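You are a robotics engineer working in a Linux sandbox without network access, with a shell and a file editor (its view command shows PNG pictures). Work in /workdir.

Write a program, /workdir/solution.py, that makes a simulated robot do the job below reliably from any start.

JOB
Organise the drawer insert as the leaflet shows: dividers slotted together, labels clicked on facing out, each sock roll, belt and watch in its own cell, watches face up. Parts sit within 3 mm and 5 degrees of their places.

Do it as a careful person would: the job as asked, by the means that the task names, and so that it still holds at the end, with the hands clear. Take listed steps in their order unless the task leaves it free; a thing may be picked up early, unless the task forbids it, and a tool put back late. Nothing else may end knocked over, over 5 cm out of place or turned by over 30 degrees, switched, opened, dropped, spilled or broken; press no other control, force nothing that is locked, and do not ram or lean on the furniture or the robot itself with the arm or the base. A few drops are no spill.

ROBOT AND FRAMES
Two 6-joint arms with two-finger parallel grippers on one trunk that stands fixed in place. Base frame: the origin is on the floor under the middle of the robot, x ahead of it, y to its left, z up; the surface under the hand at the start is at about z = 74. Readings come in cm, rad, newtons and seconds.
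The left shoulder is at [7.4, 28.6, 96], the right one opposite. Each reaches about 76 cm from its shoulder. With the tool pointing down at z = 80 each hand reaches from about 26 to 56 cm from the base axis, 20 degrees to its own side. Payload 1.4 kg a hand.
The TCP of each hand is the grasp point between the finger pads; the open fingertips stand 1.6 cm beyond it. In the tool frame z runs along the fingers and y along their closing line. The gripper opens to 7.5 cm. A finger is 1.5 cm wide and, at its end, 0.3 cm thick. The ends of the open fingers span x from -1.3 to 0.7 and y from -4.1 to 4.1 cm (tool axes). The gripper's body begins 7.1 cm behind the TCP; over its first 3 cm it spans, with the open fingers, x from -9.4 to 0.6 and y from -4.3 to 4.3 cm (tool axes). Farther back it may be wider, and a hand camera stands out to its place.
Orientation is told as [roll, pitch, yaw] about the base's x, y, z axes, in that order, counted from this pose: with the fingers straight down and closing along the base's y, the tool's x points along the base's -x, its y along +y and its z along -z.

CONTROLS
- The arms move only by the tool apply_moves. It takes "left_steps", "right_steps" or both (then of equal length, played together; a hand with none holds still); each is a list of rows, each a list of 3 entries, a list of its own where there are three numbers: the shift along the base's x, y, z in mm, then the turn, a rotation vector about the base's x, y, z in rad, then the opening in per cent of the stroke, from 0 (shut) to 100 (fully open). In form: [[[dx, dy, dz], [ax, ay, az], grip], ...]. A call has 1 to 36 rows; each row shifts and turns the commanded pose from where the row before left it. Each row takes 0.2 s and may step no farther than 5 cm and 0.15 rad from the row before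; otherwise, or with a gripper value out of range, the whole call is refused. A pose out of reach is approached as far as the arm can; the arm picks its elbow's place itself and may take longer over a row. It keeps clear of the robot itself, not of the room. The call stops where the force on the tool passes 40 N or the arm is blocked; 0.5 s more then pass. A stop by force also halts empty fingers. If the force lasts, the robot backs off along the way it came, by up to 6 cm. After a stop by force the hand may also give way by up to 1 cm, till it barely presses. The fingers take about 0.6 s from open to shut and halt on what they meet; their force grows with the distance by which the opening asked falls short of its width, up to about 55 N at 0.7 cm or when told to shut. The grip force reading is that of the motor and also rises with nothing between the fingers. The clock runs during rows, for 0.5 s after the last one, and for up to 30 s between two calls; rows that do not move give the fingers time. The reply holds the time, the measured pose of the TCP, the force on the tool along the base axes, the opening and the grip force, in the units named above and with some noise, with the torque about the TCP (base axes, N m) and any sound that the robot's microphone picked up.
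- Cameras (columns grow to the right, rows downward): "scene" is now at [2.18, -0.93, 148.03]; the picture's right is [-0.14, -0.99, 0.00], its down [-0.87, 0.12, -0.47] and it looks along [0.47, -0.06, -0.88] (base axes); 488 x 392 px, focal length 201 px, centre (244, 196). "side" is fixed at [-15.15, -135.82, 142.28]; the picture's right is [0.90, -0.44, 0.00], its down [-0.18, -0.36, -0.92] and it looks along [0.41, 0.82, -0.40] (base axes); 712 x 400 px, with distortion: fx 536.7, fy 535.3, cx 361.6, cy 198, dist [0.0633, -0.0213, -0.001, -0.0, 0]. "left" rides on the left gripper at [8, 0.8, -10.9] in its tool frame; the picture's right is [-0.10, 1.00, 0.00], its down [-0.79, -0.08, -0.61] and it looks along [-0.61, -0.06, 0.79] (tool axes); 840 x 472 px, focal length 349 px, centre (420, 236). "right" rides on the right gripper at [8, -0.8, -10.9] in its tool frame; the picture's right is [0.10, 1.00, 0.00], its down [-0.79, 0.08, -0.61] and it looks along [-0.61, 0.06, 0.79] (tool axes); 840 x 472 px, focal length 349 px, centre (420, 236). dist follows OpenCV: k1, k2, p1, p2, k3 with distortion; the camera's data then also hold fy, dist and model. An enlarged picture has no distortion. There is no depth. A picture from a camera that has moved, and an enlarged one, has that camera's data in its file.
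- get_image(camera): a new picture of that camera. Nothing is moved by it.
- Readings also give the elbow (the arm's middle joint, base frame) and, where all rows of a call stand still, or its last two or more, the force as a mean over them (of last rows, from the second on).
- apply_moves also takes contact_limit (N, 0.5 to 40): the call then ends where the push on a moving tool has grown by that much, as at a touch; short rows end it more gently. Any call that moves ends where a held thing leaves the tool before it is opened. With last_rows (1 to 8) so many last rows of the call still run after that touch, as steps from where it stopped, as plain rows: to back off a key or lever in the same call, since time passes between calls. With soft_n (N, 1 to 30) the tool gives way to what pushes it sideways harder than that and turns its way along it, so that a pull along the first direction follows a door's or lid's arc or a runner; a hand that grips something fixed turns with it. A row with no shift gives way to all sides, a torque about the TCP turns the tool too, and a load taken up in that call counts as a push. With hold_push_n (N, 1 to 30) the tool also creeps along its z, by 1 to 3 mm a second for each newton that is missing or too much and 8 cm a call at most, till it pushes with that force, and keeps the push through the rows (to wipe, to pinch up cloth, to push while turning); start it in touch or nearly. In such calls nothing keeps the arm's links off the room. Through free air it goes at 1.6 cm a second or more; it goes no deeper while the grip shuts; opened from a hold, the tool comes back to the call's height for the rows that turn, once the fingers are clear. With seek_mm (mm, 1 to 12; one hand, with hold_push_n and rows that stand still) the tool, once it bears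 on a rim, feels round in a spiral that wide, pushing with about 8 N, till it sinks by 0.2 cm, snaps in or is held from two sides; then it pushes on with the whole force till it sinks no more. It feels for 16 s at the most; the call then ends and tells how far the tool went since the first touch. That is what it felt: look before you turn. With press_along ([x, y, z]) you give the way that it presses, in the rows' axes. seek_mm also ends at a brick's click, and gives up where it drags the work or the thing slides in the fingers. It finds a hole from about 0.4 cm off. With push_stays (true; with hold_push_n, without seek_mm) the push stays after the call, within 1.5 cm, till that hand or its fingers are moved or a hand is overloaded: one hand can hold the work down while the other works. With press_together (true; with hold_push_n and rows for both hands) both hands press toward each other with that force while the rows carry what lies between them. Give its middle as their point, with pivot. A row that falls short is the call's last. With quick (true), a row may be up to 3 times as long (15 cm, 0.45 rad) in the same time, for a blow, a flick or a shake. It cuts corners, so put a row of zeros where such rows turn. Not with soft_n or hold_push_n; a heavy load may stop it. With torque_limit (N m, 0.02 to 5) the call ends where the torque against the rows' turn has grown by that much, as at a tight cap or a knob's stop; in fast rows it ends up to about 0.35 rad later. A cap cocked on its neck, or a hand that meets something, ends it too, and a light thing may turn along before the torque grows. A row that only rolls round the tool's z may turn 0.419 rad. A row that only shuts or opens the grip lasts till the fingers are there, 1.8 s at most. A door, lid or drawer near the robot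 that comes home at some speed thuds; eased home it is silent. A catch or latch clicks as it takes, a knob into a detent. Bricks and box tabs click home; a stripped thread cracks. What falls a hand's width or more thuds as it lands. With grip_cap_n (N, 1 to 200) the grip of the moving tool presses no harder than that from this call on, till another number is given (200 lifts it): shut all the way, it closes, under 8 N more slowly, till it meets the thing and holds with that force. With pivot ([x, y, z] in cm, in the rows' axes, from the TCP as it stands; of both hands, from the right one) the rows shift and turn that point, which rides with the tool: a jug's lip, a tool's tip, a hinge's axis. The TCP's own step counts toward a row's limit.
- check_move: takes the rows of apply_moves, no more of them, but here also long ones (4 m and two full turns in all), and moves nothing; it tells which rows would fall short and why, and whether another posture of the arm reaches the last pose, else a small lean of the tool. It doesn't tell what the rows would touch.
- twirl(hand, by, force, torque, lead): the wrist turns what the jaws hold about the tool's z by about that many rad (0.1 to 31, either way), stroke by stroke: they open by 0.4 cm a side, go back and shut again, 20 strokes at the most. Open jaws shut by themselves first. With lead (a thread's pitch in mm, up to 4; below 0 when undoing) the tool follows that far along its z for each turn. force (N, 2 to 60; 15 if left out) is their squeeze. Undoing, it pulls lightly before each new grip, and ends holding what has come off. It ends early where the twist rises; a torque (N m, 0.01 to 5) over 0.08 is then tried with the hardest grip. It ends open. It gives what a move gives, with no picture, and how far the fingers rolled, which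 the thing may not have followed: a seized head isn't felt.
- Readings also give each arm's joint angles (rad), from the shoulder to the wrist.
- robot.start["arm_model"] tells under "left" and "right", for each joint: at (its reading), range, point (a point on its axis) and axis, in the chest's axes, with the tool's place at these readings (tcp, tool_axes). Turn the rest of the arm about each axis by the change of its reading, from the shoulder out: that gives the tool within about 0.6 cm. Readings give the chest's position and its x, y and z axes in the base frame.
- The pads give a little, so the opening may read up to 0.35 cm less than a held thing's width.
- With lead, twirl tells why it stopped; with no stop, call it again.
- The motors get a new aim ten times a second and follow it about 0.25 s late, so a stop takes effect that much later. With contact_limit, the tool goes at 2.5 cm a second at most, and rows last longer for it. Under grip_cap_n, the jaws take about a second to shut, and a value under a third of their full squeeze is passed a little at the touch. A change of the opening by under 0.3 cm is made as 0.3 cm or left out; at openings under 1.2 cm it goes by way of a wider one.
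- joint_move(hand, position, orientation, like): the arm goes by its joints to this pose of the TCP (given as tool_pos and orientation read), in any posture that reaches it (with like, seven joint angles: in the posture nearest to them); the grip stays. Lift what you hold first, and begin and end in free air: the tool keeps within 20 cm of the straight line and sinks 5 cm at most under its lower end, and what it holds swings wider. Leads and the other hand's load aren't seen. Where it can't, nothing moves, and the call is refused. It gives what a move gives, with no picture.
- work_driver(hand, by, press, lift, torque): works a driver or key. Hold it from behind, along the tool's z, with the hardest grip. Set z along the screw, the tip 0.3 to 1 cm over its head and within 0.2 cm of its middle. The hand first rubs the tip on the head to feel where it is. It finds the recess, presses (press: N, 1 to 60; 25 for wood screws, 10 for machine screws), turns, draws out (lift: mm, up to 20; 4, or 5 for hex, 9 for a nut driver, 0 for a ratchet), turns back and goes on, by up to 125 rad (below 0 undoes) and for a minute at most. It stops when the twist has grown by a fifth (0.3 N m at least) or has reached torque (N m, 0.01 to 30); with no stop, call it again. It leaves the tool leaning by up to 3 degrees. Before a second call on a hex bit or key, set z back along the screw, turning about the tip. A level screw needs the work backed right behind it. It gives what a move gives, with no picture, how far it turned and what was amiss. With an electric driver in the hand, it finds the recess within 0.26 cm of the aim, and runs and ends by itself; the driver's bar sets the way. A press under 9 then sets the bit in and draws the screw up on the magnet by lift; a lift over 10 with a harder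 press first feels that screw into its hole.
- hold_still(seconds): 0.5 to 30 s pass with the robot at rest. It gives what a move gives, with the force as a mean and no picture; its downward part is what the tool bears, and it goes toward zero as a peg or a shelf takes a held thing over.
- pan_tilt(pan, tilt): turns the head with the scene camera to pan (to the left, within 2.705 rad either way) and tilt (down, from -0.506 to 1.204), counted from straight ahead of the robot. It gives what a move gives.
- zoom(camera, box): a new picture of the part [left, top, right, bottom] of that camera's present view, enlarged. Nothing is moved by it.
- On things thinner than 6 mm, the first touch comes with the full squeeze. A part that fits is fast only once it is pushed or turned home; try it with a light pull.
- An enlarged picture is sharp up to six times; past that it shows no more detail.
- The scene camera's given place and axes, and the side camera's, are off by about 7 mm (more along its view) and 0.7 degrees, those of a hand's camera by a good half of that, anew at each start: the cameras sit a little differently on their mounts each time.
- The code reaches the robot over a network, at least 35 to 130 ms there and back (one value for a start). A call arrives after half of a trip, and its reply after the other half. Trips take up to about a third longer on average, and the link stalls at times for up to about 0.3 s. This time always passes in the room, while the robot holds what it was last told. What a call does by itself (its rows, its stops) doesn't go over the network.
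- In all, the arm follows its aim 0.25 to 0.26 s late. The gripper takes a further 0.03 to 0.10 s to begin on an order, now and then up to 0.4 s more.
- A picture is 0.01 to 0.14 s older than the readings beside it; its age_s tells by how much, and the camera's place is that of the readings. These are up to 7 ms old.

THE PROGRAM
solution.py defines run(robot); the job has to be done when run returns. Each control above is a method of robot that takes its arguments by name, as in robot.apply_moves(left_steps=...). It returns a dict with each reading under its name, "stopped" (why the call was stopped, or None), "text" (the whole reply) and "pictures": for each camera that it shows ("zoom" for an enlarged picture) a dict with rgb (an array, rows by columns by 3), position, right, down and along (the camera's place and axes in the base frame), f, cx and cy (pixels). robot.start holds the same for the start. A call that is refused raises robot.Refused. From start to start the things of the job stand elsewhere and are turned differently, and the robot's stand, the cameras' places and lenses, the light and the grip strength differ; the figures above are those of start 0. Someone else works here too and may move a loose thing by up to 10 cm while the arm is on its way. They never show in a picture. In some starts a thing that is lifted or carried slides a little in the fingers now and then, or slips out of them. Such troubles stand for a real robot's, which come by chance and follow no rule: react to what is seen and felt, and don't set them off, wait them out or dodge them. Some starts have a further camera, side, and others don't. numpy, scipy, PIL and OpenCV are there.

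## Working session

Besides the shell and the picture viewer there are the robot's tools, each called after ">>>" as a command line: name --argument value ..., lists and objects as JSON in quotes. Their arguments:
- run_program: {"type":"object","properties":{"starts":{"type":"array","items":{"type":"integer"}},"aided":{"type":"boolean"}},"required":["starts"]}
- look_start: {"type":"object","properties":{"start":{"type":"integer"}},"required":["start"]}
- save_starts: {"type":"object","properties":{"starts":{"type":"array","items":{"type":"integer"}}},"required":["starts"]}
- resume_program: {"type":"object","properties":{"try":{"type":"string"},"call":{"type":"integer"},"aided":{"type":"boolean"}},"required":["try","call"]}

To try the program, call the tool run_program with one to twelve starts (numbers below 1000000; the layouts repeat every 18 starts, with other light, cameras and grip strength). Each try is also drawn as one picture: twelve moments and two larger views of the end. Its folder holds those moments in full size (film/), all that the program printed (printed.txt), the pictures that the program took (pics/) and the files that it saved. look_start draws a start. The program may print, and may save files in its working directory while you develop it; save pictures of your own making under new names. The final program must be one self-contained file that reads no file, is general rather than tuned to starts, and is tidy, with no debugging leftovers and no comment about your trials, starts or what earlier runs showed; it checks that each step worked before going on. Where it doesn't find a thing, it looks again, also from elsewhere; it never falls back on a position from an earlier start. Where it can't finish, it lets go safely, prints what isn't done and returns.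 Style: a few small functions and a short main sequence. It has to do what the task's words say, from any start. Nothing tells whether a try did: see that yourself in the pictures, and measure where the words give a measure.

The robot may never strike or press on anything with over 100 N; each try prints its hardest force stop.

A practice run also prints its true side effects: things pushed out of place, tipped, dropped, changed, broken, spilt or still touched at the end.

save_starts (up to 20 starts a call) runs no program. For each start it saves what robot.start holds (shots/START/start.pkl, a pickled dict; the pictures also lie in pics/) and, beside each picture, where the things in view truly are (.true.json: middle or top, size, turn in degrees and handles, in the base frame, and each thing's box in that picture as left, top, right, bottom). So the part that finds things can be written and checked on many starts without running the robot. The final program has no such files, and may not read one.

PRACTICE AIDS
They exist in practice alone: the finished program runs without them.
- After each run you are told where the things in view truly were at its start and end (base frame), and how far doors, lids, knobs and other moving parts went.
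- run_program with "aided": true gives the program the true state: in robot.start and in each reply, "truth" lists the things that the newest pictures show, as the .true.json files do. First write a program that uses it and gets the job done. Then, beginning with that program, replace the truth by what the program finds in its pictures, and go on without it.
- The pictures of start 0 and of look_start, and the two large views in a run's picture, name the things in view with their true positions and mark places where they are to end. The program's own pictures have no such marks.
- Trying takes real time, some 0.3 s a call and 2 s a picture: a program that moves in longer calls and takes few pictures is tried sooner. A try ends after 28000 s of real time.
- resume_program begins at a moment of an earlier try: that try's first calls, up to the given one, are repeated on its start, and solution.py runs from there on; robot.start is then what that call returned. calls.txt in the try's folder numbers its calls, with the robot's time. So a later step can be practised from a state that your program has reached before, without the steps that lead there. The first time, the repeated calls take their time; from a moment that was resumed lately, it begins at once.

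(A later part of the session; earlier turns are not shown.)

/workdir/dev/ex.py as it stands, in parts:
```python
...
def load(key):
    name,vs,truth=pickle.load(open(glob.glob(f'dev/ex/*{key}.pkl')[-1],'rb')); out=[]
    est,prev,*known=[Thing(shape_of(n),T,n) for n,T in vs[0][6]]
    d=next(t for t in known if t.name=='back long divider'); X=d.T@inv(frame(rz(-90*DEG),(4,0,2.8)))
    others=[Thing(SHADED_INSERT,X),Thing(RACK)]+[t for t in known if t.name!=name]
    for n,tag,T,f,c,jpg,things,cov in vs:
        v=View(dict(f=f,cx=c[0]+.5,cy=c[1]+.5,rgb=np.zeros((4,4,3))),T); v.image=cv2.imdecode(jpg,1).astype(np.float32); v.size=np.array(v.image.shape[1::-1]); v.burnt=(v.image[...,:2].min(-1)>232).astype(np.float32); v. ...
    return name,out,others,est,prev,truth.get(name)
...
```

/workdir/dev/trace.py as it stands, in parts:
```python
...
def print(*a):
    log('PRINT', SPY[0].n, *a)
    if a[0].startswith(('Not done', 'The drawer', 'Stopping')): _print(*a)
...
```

```bash
cd /workdir && cat src/g_carry.py src/h_dividers.py
```

```text
# ---------------------------------------------------------------- picking up and putting down

Grasp = namedtuple('Grasp', 'T width cost')     # the hand's pose on a part, and the width it holds
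Spot = namedtuple('Spot', 'put rest way cost', defaults=[0.0])   # where a part is let go and rests, and how
LAST_RESORT = 2.0                               # the cost of a grasp that is only taken at need


class Part(Thing):
    """A thing that has to be brought to its place; its kind tells how it is found, held and checked."""
    squeeze, loose = 200, (0.12, 3.0)   # the force of the grip on it; how far it shifts and turns in that
    hover, headroom = 4.5, 6.0          # how far over a spot it is brought, and the arm has to reach
    watched = True                      # whether the right hand's camera is to watch it being fitted

    def __init__(self, name, shape, place, T=None):
        super().__init__(shape, T, name)
        self.place, self.known, self.done = place, T is not None, False
        self.breadth, self.failed = 1.6 * norm(np.ptp(shape.corners, axis=0)), []

    def slack(self, T):
        """How much wider than it the fingers open to take it from a pose."""
        return 1.0

    def stops(self, bench):
        return []

    def refuges(self, bench):
        """Where else it can be laid down when it cannot go back to where it came from."""
        return []

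    def vantage(self, arm, hand):
        """Where the hand takes a last look before it goes to this pose."""
        return raised(hand, 6)


def grasp_at(centre, R, depth, width, cost=0.0):
    """A grasp whose fingertips go this deep past a centre."""
    return Grasp(frame(R, centre) @ shift(0.13, 0, depth - 1.52), width, cost)


def reach_ease(arm, hand, headroom):
    """How easily an arm reaches a pose and the way up from it, up to 1; below 0: not safely."""
    if hand[2, 2] > -0.35 or arm.room(hand) < 0:
        return -9.0
    return min(1.0, (min(arm.room(hand), arm.room(raised(hand, headroom))) - 0.08) / 0.25)


def space_ease(hand, opening, obstacles):
    """How much room a hand has at a pose, up to 1; below 0: too little."""
    *fingers, body = hand_parts(hand, opening)
    return min(1.0, (clearance(fingers, obstacles, 0.3) - 0.09) / 0.06,
               (clearance(hand_parts(raised(hand, 0.4), opening)[:2], obstacles, 0.6) - 0.12) / 0.4,
               clearance([body, Thing(WRIST_PARTS, hand)], obstacles, 1.6) - 0.6)


def strain(hand):
    """A cost for leaning; a high one where that lays the hand's camera flat or one finger over the other."""
    return 0.5 * np.arccos(-hand[2, 2].clip(-1, 1)) ** 2 + 2 * (hand[2, 0] < -0.75) + 3 * hand[2, 1] ** 2


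def plan_move(bench, part):
    """The arm, grasp and spot that begin the shortest series of regrasps to the part's place."""
    obstacles, memory = bench.things(part) + bench.limits, {}
    choices = list(itertools.product(bench.arms, part.grasps()))
    favoured = [(arm, grasp) for arm, grasp in choices if grasp.cost < LAST_RESORT and not any(
        a is arm and abs(g.T - grasp.T).max() < 0.3 for a, g in part.failed)]

    def recall(function, hand, key, *args):
        entry = function, (hand.round(2) + 0.0).tobytes(), key
        if entry not in memory:
            memory[entry] = function(*args)
        return memory[entry]

    def moves(T, level, least):
        """The worth of each way from a pose to the spots of a level, given with their onward worth."""
        for arm, grasp in favoured if least >= 0 else choices:
            for spot, onward in level:
                ends = (T @ grasp.T, grasp.width + part.slack(T)), (spot.put @ grasp.T, grasp.width + 0.4)
                ease = recall(reach_ease, ends[0][0], (arm, 0), arm, ends[0][0], 6)
                if ease <= least:
                    break
                ease = min(ease, recall(reach_ease, ends[1][0], (arm, 1), arm, ends[1][0], part.headroom))
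                for hand, opening in ends:
                    if ease > least:
                        ease = min(ease, recall(space_ease, hand, opening, hand, opening, obstacles))
                if ease > least:
                    yield onward + ease - grasp.cost - sum(strain(hand) for hand, _ in ends), arm, grasp, spot

    for least in (0.0, -0.3):
        level, rest = [(goal, -goal.cost) for goal in part.goals(bench)], part.stops(bench)
        while level:
            best = max(moves(part.T, level, least), key=lambda move: move[0], default=None)
            if best:
                return best[1:]
            worth = [[move[0] for move in moves(stop.rest, level, least + 0.1)] for stop in rest]
            level = [(stop, max(w)) for stop, w in zip(rest, worth) if w]
            rest = [stop for stop, w in zip(rest, worth) if not w]
    return None, None, None


def pick_up(bench, arm, part, grasp):
    """Takes a part and lifts it, once it has been seen in its place from right above."""
    bench.make_way(arm, part.watched)
    arm.grip(grasp.width + part.slack(part.T), 1)
    bench.travel(arm, part.vantage(arm, part.T @ grasp.T))
    part.confirm(bench, arm)
    hand = part.T @ grasp.T
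    arm.settle(raised(hand, 2.5), 0.2)
    arm.descend(raised(hand, 1.1), 0.2)
    arm.descend(hand, 0.12)
    if norm(gap(hand, arm.T)[:3]) > 0.5:
        raise Trouble('the fingers do not get down beside it')
    arm.grip(0, 1, grip_cap_n=part.squeeze)
    log('  picked', bench.robot.n, 'width', arm.width, 'of', grasp.width, 'force', arm.reply[arm.side + '_grasp_force'], gap(hand, arm.T)[:3])
    if not 0.5 * grasp.width < arm.width < grasp.width + 0.9:
        raise Trouble('the fingers did not catch it')
    x = gap(inv(grasp.T), inv(arm.T) @ part.T)
    part.T, arm.span = arm.T @ nudge(inv(grasp.T), x * [1, 0, 1, 0, 1, 0]), grasp.width
    arm.take(part)
    arm.back_off()


def measure(part, views, others, near, far, centre):
    """Fits a part to views within the near doubt; or within the far one, where that is clearly better."""
    results = []
    for afar in (0, 1, 1):
        trial = Thing(part.shape, part.T)
        if afar:
            match(views, [trial], others, far, centre)
        results.append((fit(views, [trial], others, near, centre)[0] - 0.1 * afar, trial.T))
        if results[0][0] > 0.8:
            break
    log('  measure', part.name, *[(round(float(s), 2), gap(part.T, T)[:3], (gap(part.T, T)[3:] / DEG).round(1)) for s, T in results[:1] + sorted(results[1:], key=lambda r: -r[0])[:1]])
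    share, part.T = max(results, key=lambda r: r[0])
    for v in views: keep(None, 'measure', v, [part])
    return share


def check_hold(bench, arm):
    """Measures where a held part sits between the fingers, in which it may have slid."""
    part, axes = arm.held, arm.T[:3, :3]
    views = [bench.look(arm)] + bench.watch(part.middle(), part.breadth)
    slide, turn = part.loose
    near = spread([slide, 0.04, slide], [0.2 * turn, turn, 0.2 * turn], axes)
    far = spread([0.5, 0.02, 0.5], [0.1, min(125 / part.breadth, 12), 0.1], axes)
    measure(part, views, bench.scenery(), near, far, arm.T[:3, 3])
    arm.take(part)


def set_down(bench, arm, place):
    """Lowers a part stage by stage, watching that it does not catch on anything, and lets go."""
    hand = place @ inv(arm.hold)
    arm.settle(shift(z=arm.held.hover - 1.5) @ hand, 0.25)
    for height, within in ((2.5, 0.25), (0.5, 0.1), (0, 0.13)):
        arm.descend(shift(z=height) @ hand, within)
    log('  set down', gap(place, arm.held.T)[:3], gap(place, arm.held.T)[3:] / DEG)
    room = clearance(hand_parts(arm.T, arm.span)[:2], bench.things(), 0.8)
    log('  room', round(room, 2))
    arm.let_go(max(2 * room - 0.2, 0.45))


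def deliver(bench, arm, spot, tries=4):
    """Brings the held part to a spot and leaves it there."""
    part = arm.held
    try:
        bench.travel(arm, shift(z=part.hover) @ spot.put @ inv(arm.hold))
        X = bench.follow_insert() if bench.on_insert(spot.put) else np.eye(4)
        if not np.allclose(X, np.eye(4)):
            spot = spot._replace(put=X @ spot.put, rest=X @ spot.rest)
            bench.travel(arm, shift(z=part.hover) @ spot.put @ inv(arm.hold))
        check_hold(bench, arm)
        spot.way(bench, arm, spot.put)
        part.T = spot.rest
    except Trouble as trouble:
        if not arm.held or tries == 1:
            raise
        print(f'{part.name}: {trouble}; trying again')
        arm.back_off(max(1.0, spot.put[2, 3] + part.hover - part.T[2, 3]))
        deliver(bench, arm, spot, tries - 1)


def lay_down(bench, arm, origin):
    """Takes a held part back to where it came from, or else to the nearest refuge within reach."""
    spots = sorted(arm.held.refuges(bench), key=lambda spot: norm(gap(arm.held.T, spot.put)[3:]))
    hands = [(spot, spot.put @ inv(arm.hold)) for spot in spots]
    spots = [spot for spot, hand in hands if reach_ease(arm, hand, arm.held.headroom) > 0
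             and space_ease(hand, arm.width, bench.things() + bench.limits) > 0]
    for spot in [Spot(origin, origin, set_down)] + spots[:2]:
        with contextlib.suppress(Trouble):
            if arm.held:
                arm.back_off(3)
                deliver(bench, arm, spot, 1)


def recover(bench, arm, origin):
    """Frees a hand after a mishap."""
    for step in (lambda: arm.held and lay_down(bench, arm, origin), arm.let_go,
                 lambda: arm.astray and arm.back_off(2)):
        with contextlib.suppress(Trouble):
            step()


def bring(bench, part, mishaps=4):
    """Brings a part to its place, by way of stops where one grasp will not do. Tells if it is there."""
    for _ in range(mishaps + 8):
        arm = None
        try:
            if not part.known:
                part.locate(bench)
                part.known = True
            if part.done or not mishaps:
                break
            origin = part.T
            arm, grasp, spot = plan_move(bench, part)
            if not arm:
                log('NO PLAN', part.name, part.T)
                break
            log('MOVE', part.name, bench.robot.n, arm.side, grasp.width, 'from', part.T[:3, 3], describe(part.T @ grasp.T), 'to', spot.put[:3, 3], describe(spot.put @ grasp.T), spot.way.__name__, 't', arm.reply['time'])
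            pick_up(bench, arm, part, grasp)
            deliver(bench, arm, spot)
            part.review(bench, arm)
        except Trouble as trouble:
            print(f'{part.name}: {trouble}')
            log('TROUBLE', bench.robot.n, part.name, trouble)
            part.known, mishaps = False, mishaps - 1
            part.failed += [(arm, grasp)] if arm else []
            for hand in bench.arms:
                if hand is arm or hand.astray:
                    recover(bench, hand, origin if arm else None)
            if arm:
                part.T = shift(z=min(0, max(origin[2, 3], 2.4) - part.middle()[2])) @ part.T
            if mishaps < 0:
                break
    return part.done
# ---------------------------------------------------------------- dividers

def slot_divider(bench, arm, place):
    """Dips one end under the rim, finds the wall with it, levels out and slides down the slots."""
    half = arm.held.shape.high[0, 0]

    def ends():
        return apply(arm.hold, [(-half, 0, -2), (half, 0, -2)])

    def pose(along, height, tilt=0.0, aside=0.0):
        corner = shift(half + along, aside, height - FLOOR_Z - 2) @ frame(ry(tilt))
        return place @ corner @ shift(-half, 0, 2) @ inv(arm.hold)

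    def work_to(goal):
        """Goes by short steps, since it wedges unless it is kept level; tells how far short it ends."""
        least, stalls = np.inf, 0
        while True:
            left = abs(apply(arm.T, ends())[:, 2].mean() - goal)
            least, stalls = (left, 0) if left < least - 0.15 else (least, stalls + 1)
            if stalls % 2:
                check_hold(bench, arm)
            heights = apply(arm.T, ends())[:, 2]
            lag = max(heights - goal, key=abs)
            if stalls: log('   stall', stalls, apply(inv(place) @ arm.T, ends()).ravel() + [half, 0, 2.8, -half, 0, 2.8])
            if abs(lag) < 0.35 or stalls == 7:
                return abs(lag)
            step = 1.0 if np.ptp(heights) < 0.3 else 0.3
            T = pose(0, goal + lag - np.clip(lag, -step, step), 0, (0, 0, 0.2, -0.2, 0.4, -0.4, 0)[stalls])
            arm.slide(T, 0.4, False)
            if lag < 0 or heights.max() < 4.1 or stalls > 4:
                for _ in range((stalls + 3) // 4):
                    arm.urge(T)

    tilt = 0.75 / half
    arm.settle(pose(-0.7, 7, tilt), 0.25, ends())
    arm.settle(pose(-0.7, 5.3, tilt), 0.2, ends())
    arm.slide(pose(0.4, 5.4, tilt), 0.4, False)
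    arm.slide(pose(0.4, 5.4), 0.4, False)
    arm.settle(pose(0, 5.3), 0.13, ends())
    if work_to(FLOOR_Z) > 0.8:
        log('  jam')
        work_to(RIM_Z)
        raise Trouble('it does not go down its slots')
    arm.bear(pose(0, FLOOR_Z), (0, 0, -8), arm.T[:3, 3])
    arm.relax()
    log('  slotted', apply(inv(place) @ arm.T, ends()).ravel() + [half, 0, 2.8, -half, 0, 2.8])
    arm.let_go()


class Divider(Part):
    loose, hover, headroom = (0.12, 0.55), 7.0, 10.0

    def slack(self, T):
        return 2.0

    def grasps(self):
        return [grasp_at((x, 0, z), hand_pose(0, 0, lean * DEG)[:3, :3], 0.5, 0.4,
                         0.1 * abs(x) + 0.01 * abs(lean - 11) + 0.3 * z)
                for lean in (0, 10, 17, 24, 30, 36) for z in (-0.3, 0.7)
                for x in ((-1.8, 1.8, -5.5, -9.3) if self.shape is LONG else (0, -1.5, -6.5))]

    def goals(self, bench):
        return [Spot(self.place, self.place, slot_divider)]

    def measure(self, bench, views, slide):
        axes = self.T[:3, :3]
        return measure(self, views, bench.scenery(self), spread([0.1, 0.05, 0.1], [0.1, 0.4, 0.15], axes),
                       spread([slide, 0.02, 0.6], [0.1, 2, 0.1], axes), self.T[:3, 3])

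    def locate(self, bench):
        views = bench.from_above(self.middle())
        bench.follow_insert()
        views += bench.inspect(self.middle(), 2, 14)
        if self.measure(bench, views, 3) < 0.45:
            raise Trouble('it was not found')
        self.done = self.seated()

    def confirm(self, bench, arm):
        if self.measure(bench, [bench.look(arm)] + bench.watch(self.middle(), self.breadth), 1) < 0.4:
            raise Trouble('it is not where it was')

    def seated(self):
        misses = apply(self.T, self.shape.corners) - apply(self.place, self.shape.corners)
        return max(abs(misses[:, :2]).max(), misses[:, 2].max(), -misses[:, 2].min() / 2) < 0.3

    def review(self, bench, arm):
        share = self.measure(bench, [bench.look(arm)] + bench.watch(self.middle(), self.breadth), 0.02)
        self.done = share > 0.4 and self.seated()
        if not self.done:
            raise Trouble('it is not seated')
        self.T = self.place


def make_dividers():
    places = [frame(rz(-90 * DEG), (x, 0, FLOOR_Z + 2)) for x in LONG_X]
    places += [shift(0, y, FLOOR_Z + 2) for y in SHORT_Y]
    names = 'back long', 'front long', 'right short', 'middle short', 'left short'
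    return [Divider(name + ' divider', LONG if 'long' in name else SHORT, place, shift(2, y, 2))
            for name, place, y in zip(names, places, RACK_Y)]
```

```bash
cd /workdir && cat src/i_labels.py src/j_items.py src/z_main.py
```

```text
# ---------------------------------------------------------------- labels

def straddle(arm, place):
    """Lowers a label's long leg beside the wall, leans it on the wall and slides the label down."""
    tips = apply(arm.hold, box((-0.7,), (-2.2, 2.2), (-2,)))
    for x, z in ((-0.35, 2.3), (-0.35, 0.7)):
        arm.settle(place @ shift(x, 0, z) @ inv(arm.hold), 0.13, tips)
    for x, z in ((0.2, 0.7), (0.1, 0)):
        arm.slide(place @ shift(x, 0, z) @ inv(arm.hold), 0.3, False)
    log('  straddle', gap(place, arm.held.T)[:3], gap(place, arm.held.T)[3:] / DEG)
    if arm.held.T[2, 3] > place[2, 3] + 0.3:
        arm.slide(place @ shift(0.1, 0, -0.15) @ inv(arm.hold), 0.3, False)
    if arm.held.T[2, 3] > place[2, 3] + 0.3:
        raise Trouble('it does not go over the wall')


def hang_label(bench, arm, place):
    straddle(arm, place)
    arm.let_go()


def click_label(bench, arm, place):
    """Presses a label onto the wall, harder and harder, till it is heard to snap home."""
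    label, arm.heard = arm.held, ''
    straddle(arm, shift(z=0.7) @ place)
    for force in (5, 11, 17, 23, 29):
        arm.bear(place @ inv(arm.hold), (0, 0, -force), place[:3, 3])
        log('  press', force, gap(place, arm.held.T)[:3], gap(place, arm.held.T)[3:] / DEG, arm.reply[arm.side + '_wrist_force'], arm.heard)
        label.done = 'snap' in arm.heard or 'click' in arm.heard
        if label.done:
            break
    arm.relax()
    if not label.done:
        raise Trouble('it does not click on')
    arm.let_go()


class Label(Part):
    def grasps(self):
        """From all round it: by its ends, by its legs, and from its web to its short leg."""
        grasps = []
        for angle, flip in itertools.product(np.arange(48) * 7.5 * DEG, (0, np.pi)):
            R = ry(angle) @ rz(flip)
            grasps.append(grasp_at((0, 0, 0.2 if R[2, 2] < 0.2 else -0.4), R, 0.4, 4.4))
            for y in (0, -1.1, 1.1):
                if abs(R[2, 2]) > 0.7:
                    grasps.append(grasp_at((0, y, -0.3), rz(90 * DEG) @ R, 0.4, 1.68, 0.3 * abs(y)))
                if R[2, 2] < -0.7:
                    grasps.append(grasp_at((0.4, y, -0.3), ry(90 * DEG) @ rz(90 * DEG) @ R, 0.6, 1.6,
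                                           0.7 + 0.3 * abs(y)))
        return grasps

    def goals(self, bench):
        return [Spot(self.place, self.place, click_label)]

    def stops(self, bench):
        """It can hang on the insert's left wall, or be laid or tipped over on the empty rack."""
        stops = [Spot(shift(z=0.7) @ T, T, hang_label)
                 for T in (bench.insert.T @ frame(rz(90 * DEG), (x, 15.5, RIM_Z)) for x in (-8.3, 0, 8.3))]
        others = bench.things(self, *bench.kit)
        middle = max([(2, 28, 1), (2, 23, 1), (2, 33, 1)],
                     key=lambda p: min(t.distance([p], 5)[0] for t in others))
        for yaw, (turn, tilt) in itertools.product(np.arange(8) * 45, ((90, 0), (90, 25), (180, 0), (180, 30))):
            poses = [frame(rz(yaw * DEG) @ ry(-angle * DEG), middle) for angle in (turn + tilt, turn)]
            put, rest = [shift(z=-apply(T, self.shape.corners)[:, 2].min()) @ T for T in poses]
            stops.append(Spot(shift(z=0.05) @ put, rest, set_down))
        return stops

    def leads(self, bench):
        """Places where it may be: where it was, then where its colour shows in ever more views."""
        if self.T is not None:
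            yield self.middle()
        surveys = [lambda: bench.from_above((2, 36, 1), (0, 0, 3))]
        places = [(-11, 38, 1), (2, 40, 1), (15, 39, 1), (0, 26, 1), (-6, 0, 3), (8, 0, 3), (-15, 12, 1), (-15, -12, 1)]
        if self.T is not None:
            places.sort(key=lambda p: norm(p - self.middle()))
        tried = []
        for survey in surveys + [functools.partial(bench.inspect, p, 1, 14) for p in places]:
            blobs = [blob for view in survey() for blob in label_blobs(view, self.name)]
            log('  leads', self.name, [(round(b[0]), b[1][:2].round()) for b in blobs])
            for _, point, _ in sorted(blobs, key=lambda blob: -blob[0])[:2]:
                if -19 < point[0] < 25 and -16 < point[1] < 56 and all(norm(point - p) > 2 for p in tried):
                    tried.append(point)
                    yield point

    def locate(self, bench):
        for point in self.leads(bench):
            for count in (3, 6):
                views = bench.inspect(point, count)
                T, share, lead = fit_label(views, self.name, point, bench.scenery(self), self.T)
                if T is None or share > 0.5 and lead > 0.08:
                    break
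            for v in views: keep(None, self.name, v, [Thing(self.shape, T, self.name)] if share else [])
            log('  located', self.name, round(share, 2), round(lead, 2), share and (T[:3, 3], T[:3, 0], T[:3, 2]))
            if share > 0.45:
                self.T = T
                return
        raise Trouble('it was not found')

    def confirm(self, bench, arm):
        trial, view = Thing(self.shape, self.T, self.name), bench.look(arm)
        share = fit([view], [trial], bench.scenery(self), spread(0.08, 1.5))[0]
        log('  confirm', round(share, 2), gap(self.T, trial.T)[:3], gap(self.T, trial.T)[3:] / DEG); keep(None, 'confirm', view, [trial])
        if share < 0.36:
            raise Trouble('it is not where it was')
        self.T = trial.T

    def review(self, bench, arm):
        self.known = self.done


def make_labels():
    return [Label(name, shape, shift(-12.5, y, RIM_Z)) for name, (shape, y) in LABELS.items()]
# ---------------------------------------------------------------- socks, belts and watches

class Item(Part):
    squeeze, loose, hover, headroom, watched = 20, (0.2, 0.3), 6.7, 9.0, False
    retouches = 2
    ROUND, ACROSS, ENDS = np.arange(0, 360, 15), (90, 270), (0, 180)
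    # for each kind: the yaws of a hold, its width, and its heights with their costs
    HOLDS = {'sock': [(ACROSS, 4.9, {2.7: 0, 3.3: 0.4}), (ENDS, 5.6, {2.9: 0.1, 3.6: 0.4, 4.1: 0.8})],
             'belt': [(ROUND, 5.7, {2.1: 0, 2.6: 0.4})],
             'watch': [(ACROSS, 4.45, {2.2: 0, 2.8: 0.4}), (ENDS, 5.25, {2.3: 0.2, 2.9: 0.6}),
                       (ROUND, 3.6, {4.6: LAST_RESORT})]}
    SIDES = [ry(a * DEG) for a in (0, 180, 90, -90)] + [rx(a * DEG) for a in (90, -90)]

    def __init__(self, name, shape, place):
        super().__init__(name, shape, place)
        self.kind, self.centre = name.split()[1], Thing(shape).middle()
        self.vain = []                  # where it has been looked for in vain
        self.alike = self.SIDES[:{'sock': 4, 'belt': 2, 'watch': 1}[self.kind]]

    def tilt(self):
        return np.arccos(self.T[2, 2].clip(-1, 1)) / DEG

    def slack(self, T):
        return 0.6 if T[2, 2] > 0.99 and abs(T[2, 3] - FLOOR_Z) < 0.3 else 1.2

    def vantage(self, arm, hand):
        pose = raised(hand, 3.5) @ shift(z=-4)
        return pose if arm.room(pose) > 0.06 else raised(hand, 6)

    def turns(self):
        """The yaws in which it looks the same."""
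        return np.array(self.ROUND if self.kind == 'belt' else self.ENDS) * DEG

    def grasps(self):
        """From above when it stands; from all round when it has tipped over."""
        if self.tilt() < 22:
            return [grasp_at((0, 0, height), hand_pose(0, yaw * DEG, lean * DEG)[:3, :3], 0.7, width, cost)
                    for yaws, width, heights in self.HOLDS[self.kind]
                    for height, cost in heights.items() for yaw in yaws
                    for lean in (-25, -12, 0, 10, 20, 28, 35, 41, 46)]
        square = [(rz(a * DEG) @ ry(b * DEG), 0) for a in (0, 90, 180, 270) for b in range(0, 360, 10)]
        skew = [(self.T[:3, :3].T @ hand_pose(0, yaw * DEG, lean * DEG)[:3, :3], 1.2)
                for yaw in self.ROUND for lean in (0, 20, 30, 40)]
        widths = [np.ptp(self.shape.corners @ R[:, 1]) + 0.15 for R, _ in square + skew]
        return [grasp_at(self.centre, R, depth, width, cost * width / 5 + 0.3 * (0.5 - depth))
                for (R, cost), width in zip(square + skew, widths) if width < 6.4 for depth in (0.5, -0.3, -0.9)]

    def spots(self, bench, place, turns, drops):
        """The ways to set it upright at a place, unless another item lies there."""
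        if any(norm(item.middle() - place[:3, 3]) < 5.5 for item in bench.items if item.known and item is not self):
            return []
        return [Spot(shift(z=drop) @ place @ frame(rz(yaw)), place @ frame(rz(yaw)), set_down, drop)
                for yaw in turns for drop in drops]

    def free_places(self, bench):
        """Some places on the mat with room around them."""
        spots = np.insert(mesh(np.arange(-10, 13, 2), np.arange(-38, -21, 2)), 2, 2, axis=1)
        room = np.min([t.distance(spots, 5) for t in bench.things(self, bench.rack)], 0)
        spots = spots[room >= min(4.2, room.max()), :2]
        return [shift(*min(spots, key=lambda p: norm(p - best))) for best in ((-10, -24), (-4, -24), (2, -32))]

    def refuges(self, bench, tilts=()):
        """The ways to lay it on the mat as it is, or with these tilts; the more upright the better."""
        spots = []
        for place, R, yaw in itertools.product(self.free_places(bench)[1:] + [shift(2, 28)],
                                               [self.T[:3, :3], *tilts], np.arange(8) * 45 * DEG):
            T = place @ frame(rz(yaw) @ R) @ shift(*-self.centre)
            T = shift(z=0.25 - apply(T, self.shape.corners)[:, 2].min()) @ T
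            if R[2, 2] > self.T[2, 2] or norm(apply(T, self.centre) - self.middle()) > 5:
                spots.append(Spot(T, T, set_down, 4 * (1 - R[2, 2]) + (place[1, 3] > 0)))
        return spots

    def goals(self, bench):
        """Its cell; but when it has tipped over, it is first set upright on the mat."""
        if self.tilt() < 22:
            return self.spots(bench, self.place, self.turns(), (0.15, 0.6, 1.1) if self.retouches >= 0 else ())
        tilts = [turn(a * DEG) for turn in (rx, ry) for a in (28, -28, 90, -90, 118, -118)]
        return self.refuges(bench, [R for R in tilts if R[2, 2] > self.T[2, 2] + 0.3] + [np.eye(3)])

    def stops(self, bench):
        """It can wait in an empty cell near the middle, or on a free part of the mat."""
        cells = [bench.insert.T @ shift(x, y, FLOOR_Z) for x in (-8, 0) for y in (-3.75, 3.75)]
        places = [T for T in cells + self.free_places(bench) if norm(gap(T, self.place)) > 1 and self.tilt() < 22]
        return [spot for T in places for spot in self.spots(bench, T, np.arange(4) * 90 * DEG, (0.15,))]

    def refit(self, bench, views, reaches):
        """Its best fit to views, from where it is thought to be."""
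        best = max((polish(views, self.shape, self.T, bench.scenery(self), reach) for reach in reaches),
                   key=lambda f: f.merit)
        log('   item', self.name, np.array(best[:2]), 'at', best.T[:3, 3], gap(self.T, best.T)[:3], (gap(self.T, best.T)[3:] / DEG).round())
        spin = gap(self.T, best.T)[3:] @ best.T[:3, 2] * (self.kind == 'belt')
        return best._replace(T=best.T @ frame(rz(-spin)))

    def still_there(self, bench, views):
        best = self.refit(bench, views, (0, 0.3))
        return best.share > 0.3 and norm(gap(self.T, best.T)[:3]) < 0.5

    def adopt(self, T):
        """Takes on the most upright pose that looks like this one; a nearly flat one is made flat."""
        middle, R = apply(T, self.centre), max((T[:3, :3] @ R for R in self.alike), key=lambda R: R[2, 2])
        level = min((TABLE_Z, 0, FLOOR_Z), key=lambda z: abs(middle[2] - self.centre[2] - z))
        if self.kind == 'belt':
            R = R @ rz(np.arctan2(-R[2, 0], R[2, 1]))
        self.T = frame(R, middle) @ shift(*-self.centre)
        if self.tilt() < 7 and abs(self.T[2, 3] - level) < 0.3:
            self.T = frame(rz(np.arctan2(R[1, 0], R[0, 0])), (*middle[:2], level))

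    def examine(self, bench):
        """Looks at it from several sides for how it lies; tells whether it is there."""
        self.known = False
        sides = [self.SIDES[k] for k in ((0, 1, 2, 4) if self.kind == 'watch' else (0, 4))]
        for _ in range(3):
            point, prev = self.middle(), Thing(self.shape, self.T, self.name)
            views = bench.inspect(point, 3, 10)
            best = self.refit(bench, views, (0, 0.4))
            if best.share < 0.62:
                best = max(best, fit_item(views, self.shape, sides, point, bench.scenery()), key=lambda f: f.merit)
            for v in views: keep(None, 'examine ' + self.name, v, [Thing(self.shape, best.T, self.name), prev] + [t for t in bench.parts if t.known])
            log('  examined', bench.robot.n, self.name, np.array(best[:2]), apply(best.T, self.centre), 'up %.2f' % best.T[2, 2])
            if best.merit > 0.25:
                self.adopt(best.T)
            if norm((self.middle() - point)[:2]) < 2.5:
                break
        self.known = best.merit > 0.42 and best.share > 0.3
        return self.known

    def locate(self, bench):
        if self.T is None or not self.examine(bench):
            survey_items(bench)
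            if not (self.known or self.T is not None and self.examine(bench)):
                self.vain += [] if self.T is None else [self.middle()[:2]]
                raise Trouble('it was not found')
        off, turned = self.misfit()
        self.done = off < 0.28 and turned < 4.5
        self.retouches = self.retouches - 1 if off < 1.4 and self.tilt() < 10 else max(self.retouches, 0)
        log('  judged', self.name, round(off, 2), round(turned, 1), self.done)

    def confirm(self, bench, arm):
        view = bench.balance(bench.look(arm), self)
        best = self.refit(bench, [view], (0, 0.7, 0.7)); keep(None, 'confirm', view, [Thing(self.shape, best.T, self.name)])
        if best.share < 0.3 or norm(gap(self.T, best.T)[:3]) > 0.8 or norm(gap(self.T, best.T)[3:]) > 15 * DEG:
            raise Trouble('it is not where it was')
        self.T = best.T

    def misfit(self):
        """How far (cm, degrees) it is from its place."""
        x = min((gap(self.T, self.place @ frame(rz(yaw))) for yaw in self.turns()), key=lambda x: abs(x[5]))
        return norm(x[:3]), self.tilt() if self.kind == 'belt' else norm(x[3:]) / DEG

    def review(self, bench, arm):
        self.known = False


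def survey_items(bench):
    """Checks the waiting items from the head, and looks for lost ones from there and from the hands."""
    views = [bench.balance(view, *bench.items) for view in bench.from_above((2, -35, 2), (0, 0, 2))]
    bench.follow_insert()
    for item in bench.items:
        item.known = item.done or item.known and item.still_there(bench, views)
    lost = [item for item in bench.items if not item.known]
    points = [(-8, -26), (-8, -44), (5, -44), (15, -44), (15, -24), (5, -26)]
    xy = mesh(np.arange(-17, 23, 1.25), np.arange(-55, 55, 1.25))
    wanted = (xy[:, 1] < -18) | (xy[:, 0] > 15) & (xy[:, 1] < -10)
    if not bench.unseen:
        points += [(6, -9), (-7, -9), (-7, 8), (6, 8), (2, 26)]
        wanted = (xy[:, 1] < 38) & np.all([norm(xy - t.middle()[:2]) > 2 for t in bench.items if t.known], 0)
    views = [bench.balance(view) for view in views]
    views += [view for point in points for view in bench.inspect((*point, 3), 1, 14)]
    for v in views: keep(None, 'items', v, [t for t in bench.parts if t.known])
    for place in [place for item in lost for place in item.vain]:
        wanted &= norm(xy - place) > 3
    found = find_items(views, [item.name for item in lost], xy[wanted])
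    lost = [item for item in lost if item.name in found]
    for item in lost:
        log('  found', item.name, round(found[item.name][1], 1), found[item.name][0][:2, 3])
        item.T, item.known = found[item.name][0], bool(bench.unseen)
    bench.unseen = []
    for item, best in [(item, item.refit(bench, views, (0, 0.3))) for item in lost if item.known]:
        flat = len(set(ground(apply(item.T, 0.7 * item.shape.corners)))) == 1
        item.T, item.known = best.T, flat and best.share > 0.35


def make_items():
    return [Item(name, shape, shift(*cell, FLOOR_Z)) for name, (shape, cell) in ITEMS.items()]
# ---------------------------------------------------------------- the job

def prepare(bench):
    for arm in bench.arms:
        bench.park(arm)
    bench.find_kit()
    bench.calibrate(bench.right)
    bench.park(bench.right)
    bench.calibrate(bench.left)


def do_step(bench, parts, attempts=2):
    """One step of the leaflet; a part that gives trouble is tried again after the others."""
    for attempt in range(attempts):
        for part in parts:
            if not part.done:
                part.known = part.known and not attempt
                bring(bench, part)
                checkpoint(bench, part.name.replace(' ', '_'))
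    return all(part.done for part in parts)


def check_items(bench):
    """Looks over the filled insert from the head, and sees to items that have been disturbed."""
    views = [bench.balance(view, *bench.items) for view in bench.from_above(bench.insert.middle())]
    bench.follow_insert()
    for item in bench.items:
        if item.known and not item.still_there(bench, views):
            item.known = item.done = False
    do_step(bench, bench.items, 1)


def organise(bench):
    prepare(bench)
    if not (do_step(bench, bench.dividers[:2]) and do_step(bench, bench.dividers[2:])):
        raise Trouble('without all dividers there are no cells to fill')
    bench.insert.shape = SHADED_INSERT
    for parts in bench.labels, bench.items[:6], bench.items[6:]:
        do_step(bench, parts)
    check_items(bench)


def run(robot):
    bench = Bench(robot, make_dividers(), make_labels(), make_items())
    try:
        organise(bench)
    except (Trouble, robot.Refused) as trouble:
        print(f'Stopping: {trouble}')
    for arm in bench.arms:
        with contextlib.suppress(Trouble, robot.Refused):
            bench.park(arm)
    missing = [part.name for part in bench.parts if not part.done]
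    print('Not done: ' + ', '.join(missing) if missing else 'The drawer insert is organised.')
```

```bash
cd /workdir && cat dev/lg.sh dev/it2.sh; for s in 72 73 74 76; do echo "=== $s"; grep -E "^(DROP|TROUBLE|NO PLAN|TIME)" runs/030_start$s/log.txt | cut -c1-130; done
```

```text
#!/bin/bash
# usage: lg.sh run from-pattern to-pattern  (compact log without looks and tables)
sed -n "/$2/,/$3/p" /workdir/runs/$1*/log.txt | grep -vE "^look|^ \[|ITEM TABLE|^checkpoint|^TROUBLE" | sed -E 's/array\(//g; s/\]\)/]/g; s/ +/ /g; s/\[ /[/g; s/ \]/]/g; s/(-?)0\.( |,|\])/0\2/g; s/np.float64//g' | cut -c1-${4:-200}
#!/bin/bash
grep "$2" /workdir/runs/$1*/log.txt | grep "^MOVE\|^PRINT\|^DROP\|examined\|NO PLAN\|found" | sed "s/$2//; s/; the commanded.*//; s/set_down//; s/  */ /g" | cut -c1-${4:-150} | head -${3:-40}
=== 72
DROP 273 cream belt 1 [-10.13  -4.69   9.1 ] 57
TROUBLE 274 cream belt dropped for practice
NO PLAN cream belt [[-0.94  0.34  0.   -7.09]
DROP 302 red watch 2 [ -8.23 -19.56  10.16] 14
TROUBLE 303 red watch dropped for practice
DROP 520 blue watch 2 [ -0.02 -18.99  10.42] 10
TROUBLE 521 blue watch dropped for practice
NO PLAN blue watch [[ -0.9   -0.01   0.43   1.38]
DROP 539 brown belt 1 [-1.71 -1.79  9.01] 13
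TROUBLE 540 brown belt dropped for practice
TROUBLE 559 brown belt the hand has caught on something
TROUBLE 576 brown belt the right arm stopped: the grip is empty
NO PLAN brown belt [[-0.94 -0.34  0.   -0.08]
DROP 783 gold watch 1 [ 8.44 -9.61  9.48] 22
TROUBLE 784 gold watch dropped for practice
DROP 907 black sock 0 [  6.25 -39.71   8.17] 36
TROUBLE 908 black sock dropped for practice
DROP 974 pink sock 1 [5.67 4.95 9.7 ] 15
TROUBLE 975 pink sock dropped for practice
DROP 1085 red sock 2 [-8.08 -7.09 10.68] 17
TROUBLE 1086 red sock dropped for practice
NO PLAN cream belt [[-0.97 -0.23  0.   -7.11]
TIME UP
=== 73
DROP 329 blue watch 0 [-12.56 -43.24   7.95] 26
TROUBLE 330 blue watch dropped for practice
DROP 404 black belt 2 [  7.52 -10.63   9.76] 32
TROUBLE 405 black belt dropped for practice
TROUBLE 466 black belt it was not found
TROUBLE 509 black belt it was not found
TROUBLE 570 black belt it was not found
=== 74
DROP 286 black belt 2 [  7.85 -11.41   9.46] 0
TROUBLE 287 black belt dropped for practice
NO PLAN black belt [[  0.42  -0.91   0.     7.37]
DROP 311 blue watch 0 [-11.51 -43.04   8.11] 27
TROUBLE 312 blue watch dropped for practice
DROP 359 teal sock 0 [ 15.6  -28.87   7.5 ] 42
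TROUBLE 360 teal sock dropped for practice
DROP 504 brown belt 2 [ -0.32 -15.36   9.17] 49
TROUBLE 505 brown belt dropped for practice
NO PLAN gold watch [[  1.    -0.     0.01  15.04]
DROP 646 cream belt 1 [-7.74 -2.59  9.45] 18
TROUBLE 647 cream belt dropped for practice
DROP 836 white sock 1 [8.   9.61 9.83] 8
TROUBLE 837 white sock dropped for practice
NO PLAN white sock [[-0.99 -0.02 -0.16  8.07]
DROP 873 red watch 2 [ -8.41 -23.22  10.48] 1
TROUBLE 874 red watch dropped for practice
NO PLAN black belt [[  0.08  -1.     0.     7.36]
NO PLAN gold watch [[  1.     0.01   0.    15.1 ]
NO PLAN white sock [[-0.99  0.03 -0.14  7.91]
=== 76
DROP 266 gold watch 1 [ 7.3  -8.11  9.86] 6
TROUBLE 267 gold watch dropped for practice
TROUBLE 337 gold watch a pose is out of reach of the right arm
DROP 512 red watch 0 [  6.31 -30.75   7.99] 25
TROUBLE 513 red watch dropped for practice
DROP 566 black belt 2 [  7.69 -16.41  10.33] 17
TROUBLE 567 black belt dropped for practice
TROUBLE 617 black belt it was not found
TROUBLE 658 black belt it was not found
TROUBLE 698 black belt it was not found
TROUBLE 739 black belt it was not found
DROP 761 blue watch 2 [ -0.53 -19.43  10.12] 14
TROUBLE 762 blue watch dropped for practice
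NO PLAN cream belt [[-0.51  0.86  0.   -8.33]
DROP 900 white sock 2 [-0.16 -4.46  9.34] 4
TROUBLE 901 white sock dropped for practice
NO PLAN white sock [[ 1.    0.    0.   -0.29]
DROP 925 red sock 0 [ -2.83 -41.17   8.2 ] 48
TROUBLE 926 red sock dropped for practice
DROP 1031 black sock 2 [-8.17  2.99 10.38] 17
TROUBLE 1032 black sock dropped for practice
NO PLAN brown belt [[  1.    -0.     0.04 -11.18]
DROP 1142 grey sock 0 [-11.44 -30.6    7.77] 3
TROUBLE 1143 grey sock dropped for practice
TROUBLE 1278 black belt it was not found
TROUBLE 1319 black belt it was not found
TIME UP
```

View /workdir/runs/030_start80/film.png

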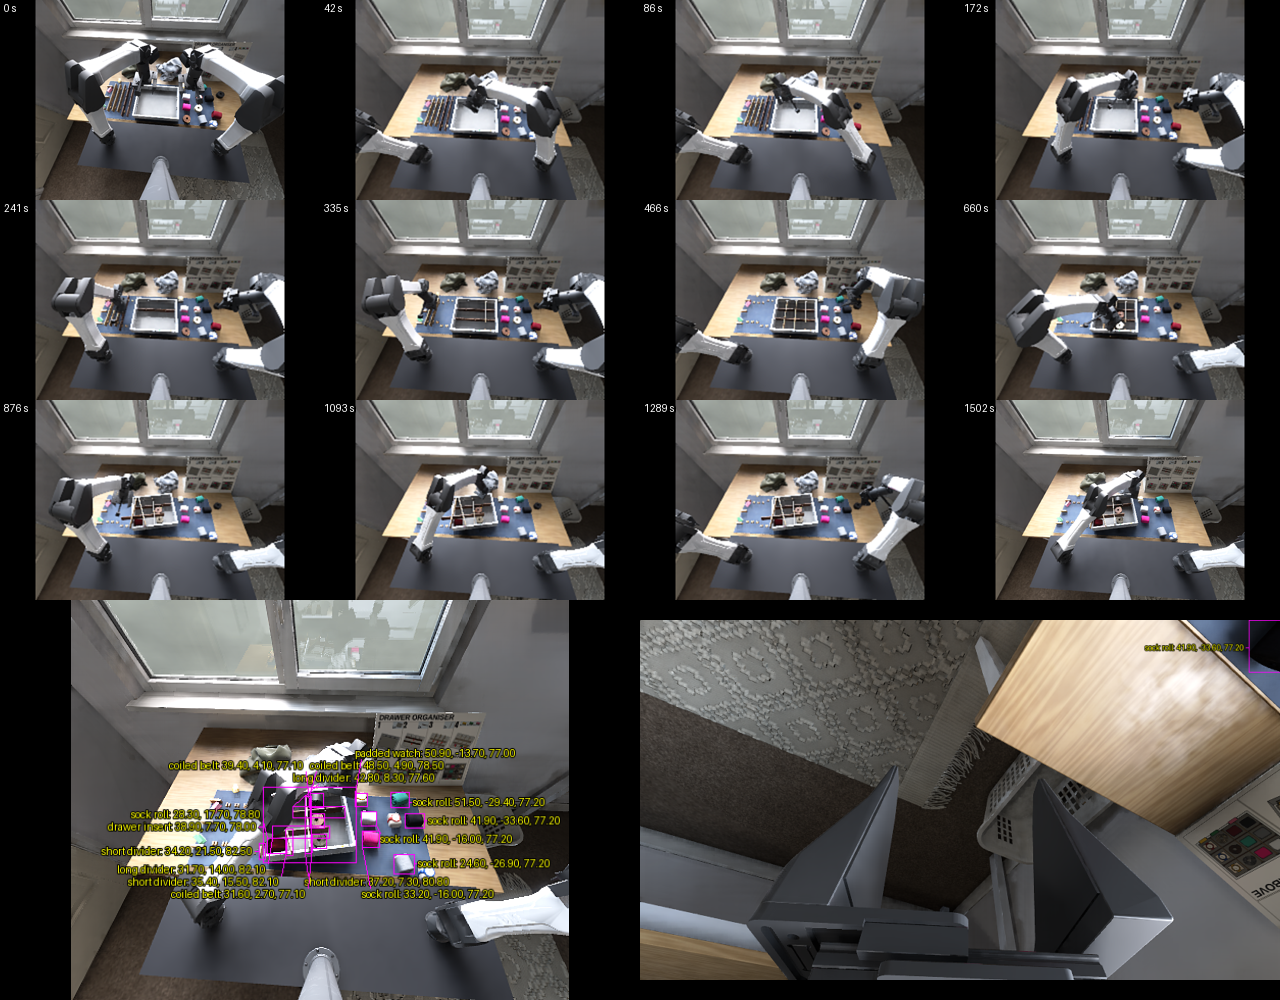

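```bash
cd /workdir && dev/lg.sh 030_start80 "MOVE red sock" "insert 0.[0-4]" 170 | head -60; for s in 75 77 78 79 81 82 83; do echo "=== $s"; grep -E "^(TROUBLE|NO PLAN|TIME)" runs/030_start$s/log.txt | grep -v practice | cut -c1-100; done
```

```text
MOVE red sock 331 right 4.9 from [-6.65 -43.34 0] [yaw -101 lean 10] to [-8. 3.75 0.95] [yaw 90 lean 10] set_down t 715.6
 item red sock [1.2 0.92] at [-6.63 -43.34 0.03] [0.02 -0.01 0.03] [-1. 1. 0]
 picked 338 width 4.8 of 4.9 force 16.9 [-0.11 -0.02 -0.06]
DROP 343 red sock 1 [-6.46 3.77 10.12] 61
PRINT 344 red sock: dropped for practice
 item red sock [0.1 0.16] at [-6.17 6.16 1.25] [0.27 0.3 0.03] [6. -4. 1.]
 examined 356 red sock [0.68 0.57] [-6.77 2.79 3.67] up -0.02
 judged red sock 4.42 89.6 False
MOVE red sock 356 left 5.083861403944589 from [-7.23 0.44 3.62] [yaw -90 lean 30] to [2. 29.13 1.34] [yaw 95 lean -32] set_down t 801.8
 item red sock [0.96 0.76] at [-7.25 0.41 3.57] [-0.02 -0.02 -0.05] [0 0 0]
 picked 368 width 5.2 of 5.083861403944589 force 16.3 [0.21 0 0.05]
PRINT 370 red sock: the left arm stopped: the grip is empty
 item red sock [-2.08 -1.4] at [2.82 27.75 2.03] [0.06 -0.08 0.45] [-5. 11. -2.]
 examined 380 red sock [-1.04 -0.81] [-0.01 15.71 3.88] up -0.07
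 insert 0.6 [3.4 1.64 9.73]
 item white sock [1.05 0.93] at [6.5 -22.03 0.03] [0.09 -0.04 -0.01] [-2. 0 -1.]
 item grey sock [0.89 0.76] at [-10.94 -32.87 -0.08] [0.07 0.04 -0.01] [0 -1. 0]
 item black sock [1.07 0.99] at [6.49 -39.7 0.01] [0.19 0.07 -0.02] [0 -1. 1.]
 item pink sock [1.15 0.92] at [-2.12 -22.09 0.06] [0.14 -0.01 0] [0 -2. -1.]
 item teal sock [0.92 0.76] at [15.78 -35.52 0.19] [0.07 0.11 0] [0 0 2.]
 item black belt [0.98 0.88] at [11.42 -49.86 -0.75] [0.14 -0.01 0.01] [-1. 0 4.]
 item gold watch [0.74 0.58] at [15.39 -19.68 0.1] [0.04 0.07 0] [0 0 2.]
 item red watch [0.95 0.86] at [6.19 -32.12 -0.07] [0.12 0.13 0] [1. 2. 3.]
 found red sock -3.1 [20.5 38.7]
 found blue watch 1.4 [-13.65 -40.2]
 item red sock [-1.77 -1.2] at [18.41 38.48 -0.81] [-2.09 -0.22 -0.01] [0 -1. 0]
 examined 414 red sock [-0.37 -0.18] [24.27 28.99 1.9] up 0.00
PRINT 414 red sock: it was not found
 item red sock [-1.78 -1.23] at [20.28 38.9 -0.8] [-0.22 0.2 0] [0 0 2.]
 examined 420 red sock [-0.32 -0.14] [23.95 28.62 1.91] up -0.00
 insert 0.59 [0.01 0.01 0.03]
 item white sock [1.05 0.93] at [6.5 -22.03 0.03] [0.09 -0.04 -0.01] [-2. 0 -1.]
 item grey sock [0.89 0.76] at [-10.94 -32.87 -0.08] [0.07 0.04 -0.01] [0 -1. 0]
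 item black sock [1.05 0.97] at [6.5 -39.69 0.01] [0.2 0.07 -0.02] [0 -1. 0]
 item pink sock [1.16 0.92] at [-2.15 -22.08 0.06] [0.11 -0.01 0] [-1. -1. -1.]
 item teal sock [0.93 0.77] at [15.75 -35.53 0.2] [0.03 0.09 0.01] [0 1. 2.]
 item black belt [0.96 0.86] at [11.44 -49.83 -0.77] [0.16 0.02 -0.01] [0 0 2.]
 item gold watch [0.73 0.57] at [15.39 -19.68 0.1] [0.04 0.06 0] [0 0 2.]
 item red watch [0.95 0.85] at [6.19 -32.12 -0.07] [0.12 0.13 0] [1. 2. 3.]
 found red sock -4.2 [19.85 -8.45]
 found blue watch 1.6 [-13.65 -40.2]
 item red sock [-1.28 -0.98] at [19.76 -8.71 -0.85] [-0.09 -0.26 -0.05] [-1. 2. -20]
 examined 456 red sock [-0.61 -0.59] [22.7 1.9 1.54] up 1.00
PRINT 456 red sock: it was not found
 item red sock [-1.35 -1.04] at [19.79 -8.93 -0.81] [-0.06 -0.48 -0.01] [1. 1. -20]
 examined 464 red sock [-0.6 -0.58] [23. 1.49 1.54] up 1.00
 insert 0.58 [0.01 0.01 0]
 item white sock [1.06 0.94] at [6.5 -22.03 0.03] [0.09 -0.04 -0.01] [-2. 0 -1.]
 item grey sock [0.89 0.76] at [-10.94 -32.87 -0.08] [0.07 0.04 -0.01] [0 -1. 1.]
 item black sock [1.07 0.99] at [6.5 -39.69 0.02] [0.2 0.07 -0.02] [0 -1. 0]
 item pink sock [1.16 0.92] at [-2.14 -22.08 0.05] [0.11 -0.01 0] [0 -1. -1.]
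 item teal sock [0.95 0.79] at [15.73 -35.54 0.2] [0.02 0.08 0.01] [-1. 1. 2.]
 item black belt [0.96 0.86] at [11.43 -49.84 -0.76] [0.15 0.01 0] [-1. 0 1.]
 item gold watch [0.73 0.57] at [15.39 -19.68 0.1] [0.03 0.06 0] [0 0 2.]
 item red watch [0.96 0.86] at [6.19 -32.12 -0.07] [0.12 0.13 0] [1. 1. 3.]
 found red sock -4.2 [17.4 -4.]
 found blue watch 1.6 [-13.65 -40.2]
 item red sock [-1.3 -1.02] at [18.65 -5.19 0.02] [1.25 -1.19 0.02] [1. 0 -7.]
 examined 502 red sock [-0.18 -0.13] [14.88 -15.17 7.42] up 1.00
PRINT 502 red sock: it was not found
=== 75
TROUBLE 597 gold watch it is not where it was
TROUBLE 608 gold watch it is not where it was
=== 77
NO PLAN black belt [[-0.4  -0.92  0.    7.67]
TROUBLE 467 pink sock the fingers did not catch it
NO PLAN black belt [[-0.03 -1.    0.    7.67]
=== 78
TROUBLE 737 black belt it was not found
TROUBLE 779 black belt it was not found
TROUBLE 822 black belt it was not found
TROUBLE 861 black belt it was not found
TROUBLE 1094 gold watch the hand has caught on something
TROUBLE 1187 gold watch the hand has caught on something
TROUBLE 1295 gold watch the hand has caught on something
TROUBLE 1371 black belt it was not found
TROUBLE 1411 black belt it was not found
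TIME UP
=== 79
TROUBLE 319 black sock it is not where it was
NO PLAN black sock [[-1.    0.01  0.   -9.12]
TROUBLE 513 white sock the fingers do not get down beside it
TROUBLE 634 black belt the hand has caught on something
TROUBLE 743 red watch a pose is out of reach of the right arm
NO PLAN black sock [[-1.    0.01  0.   -9.07]
=== 81
NO PLAN blue watch [[ -0.07   0.26   0.96  -1.51]
TROUBLE 358 brown belt the right arm stopped: the grip is empty
TROUBLE 413 brown belt the left arm stopped: the grip is empty
TROUBLE 472 brown belt the right arm stopped: the grip is empty
NO PLAN red sock [[-1.    0.08  0.   -8.52]
TROUBLE 532 pink sock the fingers do not get down beside it
TROUBLE 577 pink sock it is not where it was
TROUBLE 706 cream belt the hand has caught on something
NO PLAN cream belt [[-0.22  0.98  0.   -7.67]
TROUBLE 1062 grey sock the hand has caught on something
NO PLAN black belt [[-0.49  0.87  0.    8.24]
NO PLAN blue watch [[ -0.07   0.27   0.96  -1.51]
TIME UP
=== 82
NO PLAN cream belt [[ -0.91  -0.41   0.    -8.17]
NO PLAN red watch [[  1.    -0.01  -0.02   6.33]
TROUBLE 755 black belt the fingers did not catch it
NO PLAN black belt [[  0.59   0.81   0.     9.17]
NO PLAN gold watch [[  1.    -0.01  -0.    15.04]
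NO PLAN cream belt [[ -0.39  -0.92   0.    -8.19]
NO PLAN red watch [[  1.     0.02   0.     6.37]
NO PLAN black belt [[  0.82   0.57   0.     9.16]
NO PLAN gold watch [[  1.    -0.01   0.    15.07]
=== 83
NO PLAN cream belt [[  1.    -0.01   0.    -7.15]
NO PLAN gold watch [[  1.     0.     0.04   9.67]
TROUBLE 679 pink sock the fingers do not get down beside it
NO PLAN pink sock [[ 0.98  0.    0.21  7.81]
TROUBLE 742 black belt it is not where it was
TROUBLE 833 black belt it was not found
TROUBLE 882 black belt it was not found
TROUBLE 933 black belt it was not found
NO PLAN red watch [[  1.    -0.01   0.01   6.34]
NO PLAN cream belt [[ -0.72  -0.7    0.    -7.23]
TROUBLE 1144 gold watch it was not found
TROUBLE 1184 gold watch it was not found
TROUBLE 1224 gold watch it was not found
TROUBLE 1270 gold watch it was not found
TIME UP
```

```bash
cd /workdir && cat > dev/slips.py <<'E'
import pickle,glob,re,numpy as np
for d in sorted(glob.glob('runs/0[12]*')+glob.glob('runs/03*')):
    try: calls=pickle.load(open(d+'/calls.pkl','rb'))
    except Exception: continue
    log=open(d+'/log.txt').read()
    moves=[(int(m.group(2)),m.group(1)) for m in re.finditer(r'MOVE ([a-z ]+) (\d+) ',log)]
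    picks=[int(m.group(1)) for m in re.finditer(r'picked (\d+)',log)]
    by={c[0]:c for c in calls}
    for n,name,kw,r in calls:
        if 'left the tool' in str(r.get('stopped')):
            p=max([q for q in picks if q<=n],default=None)
            if p is None or p not in by: continue
            side='left' if 'left_steps' in kw else 'right'
            mv=max([m for m in moves if m[0]<=n],default=(0,'?'))
            a=np.array(by[p][3][side+'_tool_pos']); b=np.array(r[side+'_tool_pos'])
            print(d[5:],mv[1],'calls after pick',n-p,'dt %.1f'%(r['time']-by[p][3]['time']),'moved',(b-a).round(1),'picks',len(picks), r.get('heard',''))
E
timeout 300 python dev/slips.py
```

```text
023_start29 grey sock calls after pick 2 dt 9.9 moved [11.8 35.1  7.2] picks 26 
027_start37 pink sock calls after pick 1 dt 2.9 moved [0.  0.1 3.6] picks 24 
027_start37 blue watch calls after pick 2 dt 6.4 moved [12.6 16.2 10.6] picks 24 
027_start37 blue watch calls after pick 1 dt 3.0 moved [0.1 0.  5. ] picks 24 
027_start37 red watch calls after pick 1 dt 1.8 moved [-0.1  0.   3.8] picks 24 
027_start47 back long divider calls after pick 1 dt 2.7 moved [-0.2  0.1  5.1] picks 25 
027_start47 front long divider calls after pick 1 dt 2.2 moved [-0.1  0.1  3.8] picks 25 
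029_start54 grey sock calls after pick 1 dt 2.3 moved [-0.9 -0.1  2. ] picks 26 
029_start55 brown belt calls after pick 1 dt 3.6 moved [0.1 0.  5.9] picks 30 
029_start56 red watch calls after pick 2 dt 7.8 moved [-12.9  22.6   8.3] picks 19 
029_start61 grey sock calls after pick 1 dt 1.6 moved [-0.2  0.   0.6] picks 20 
```

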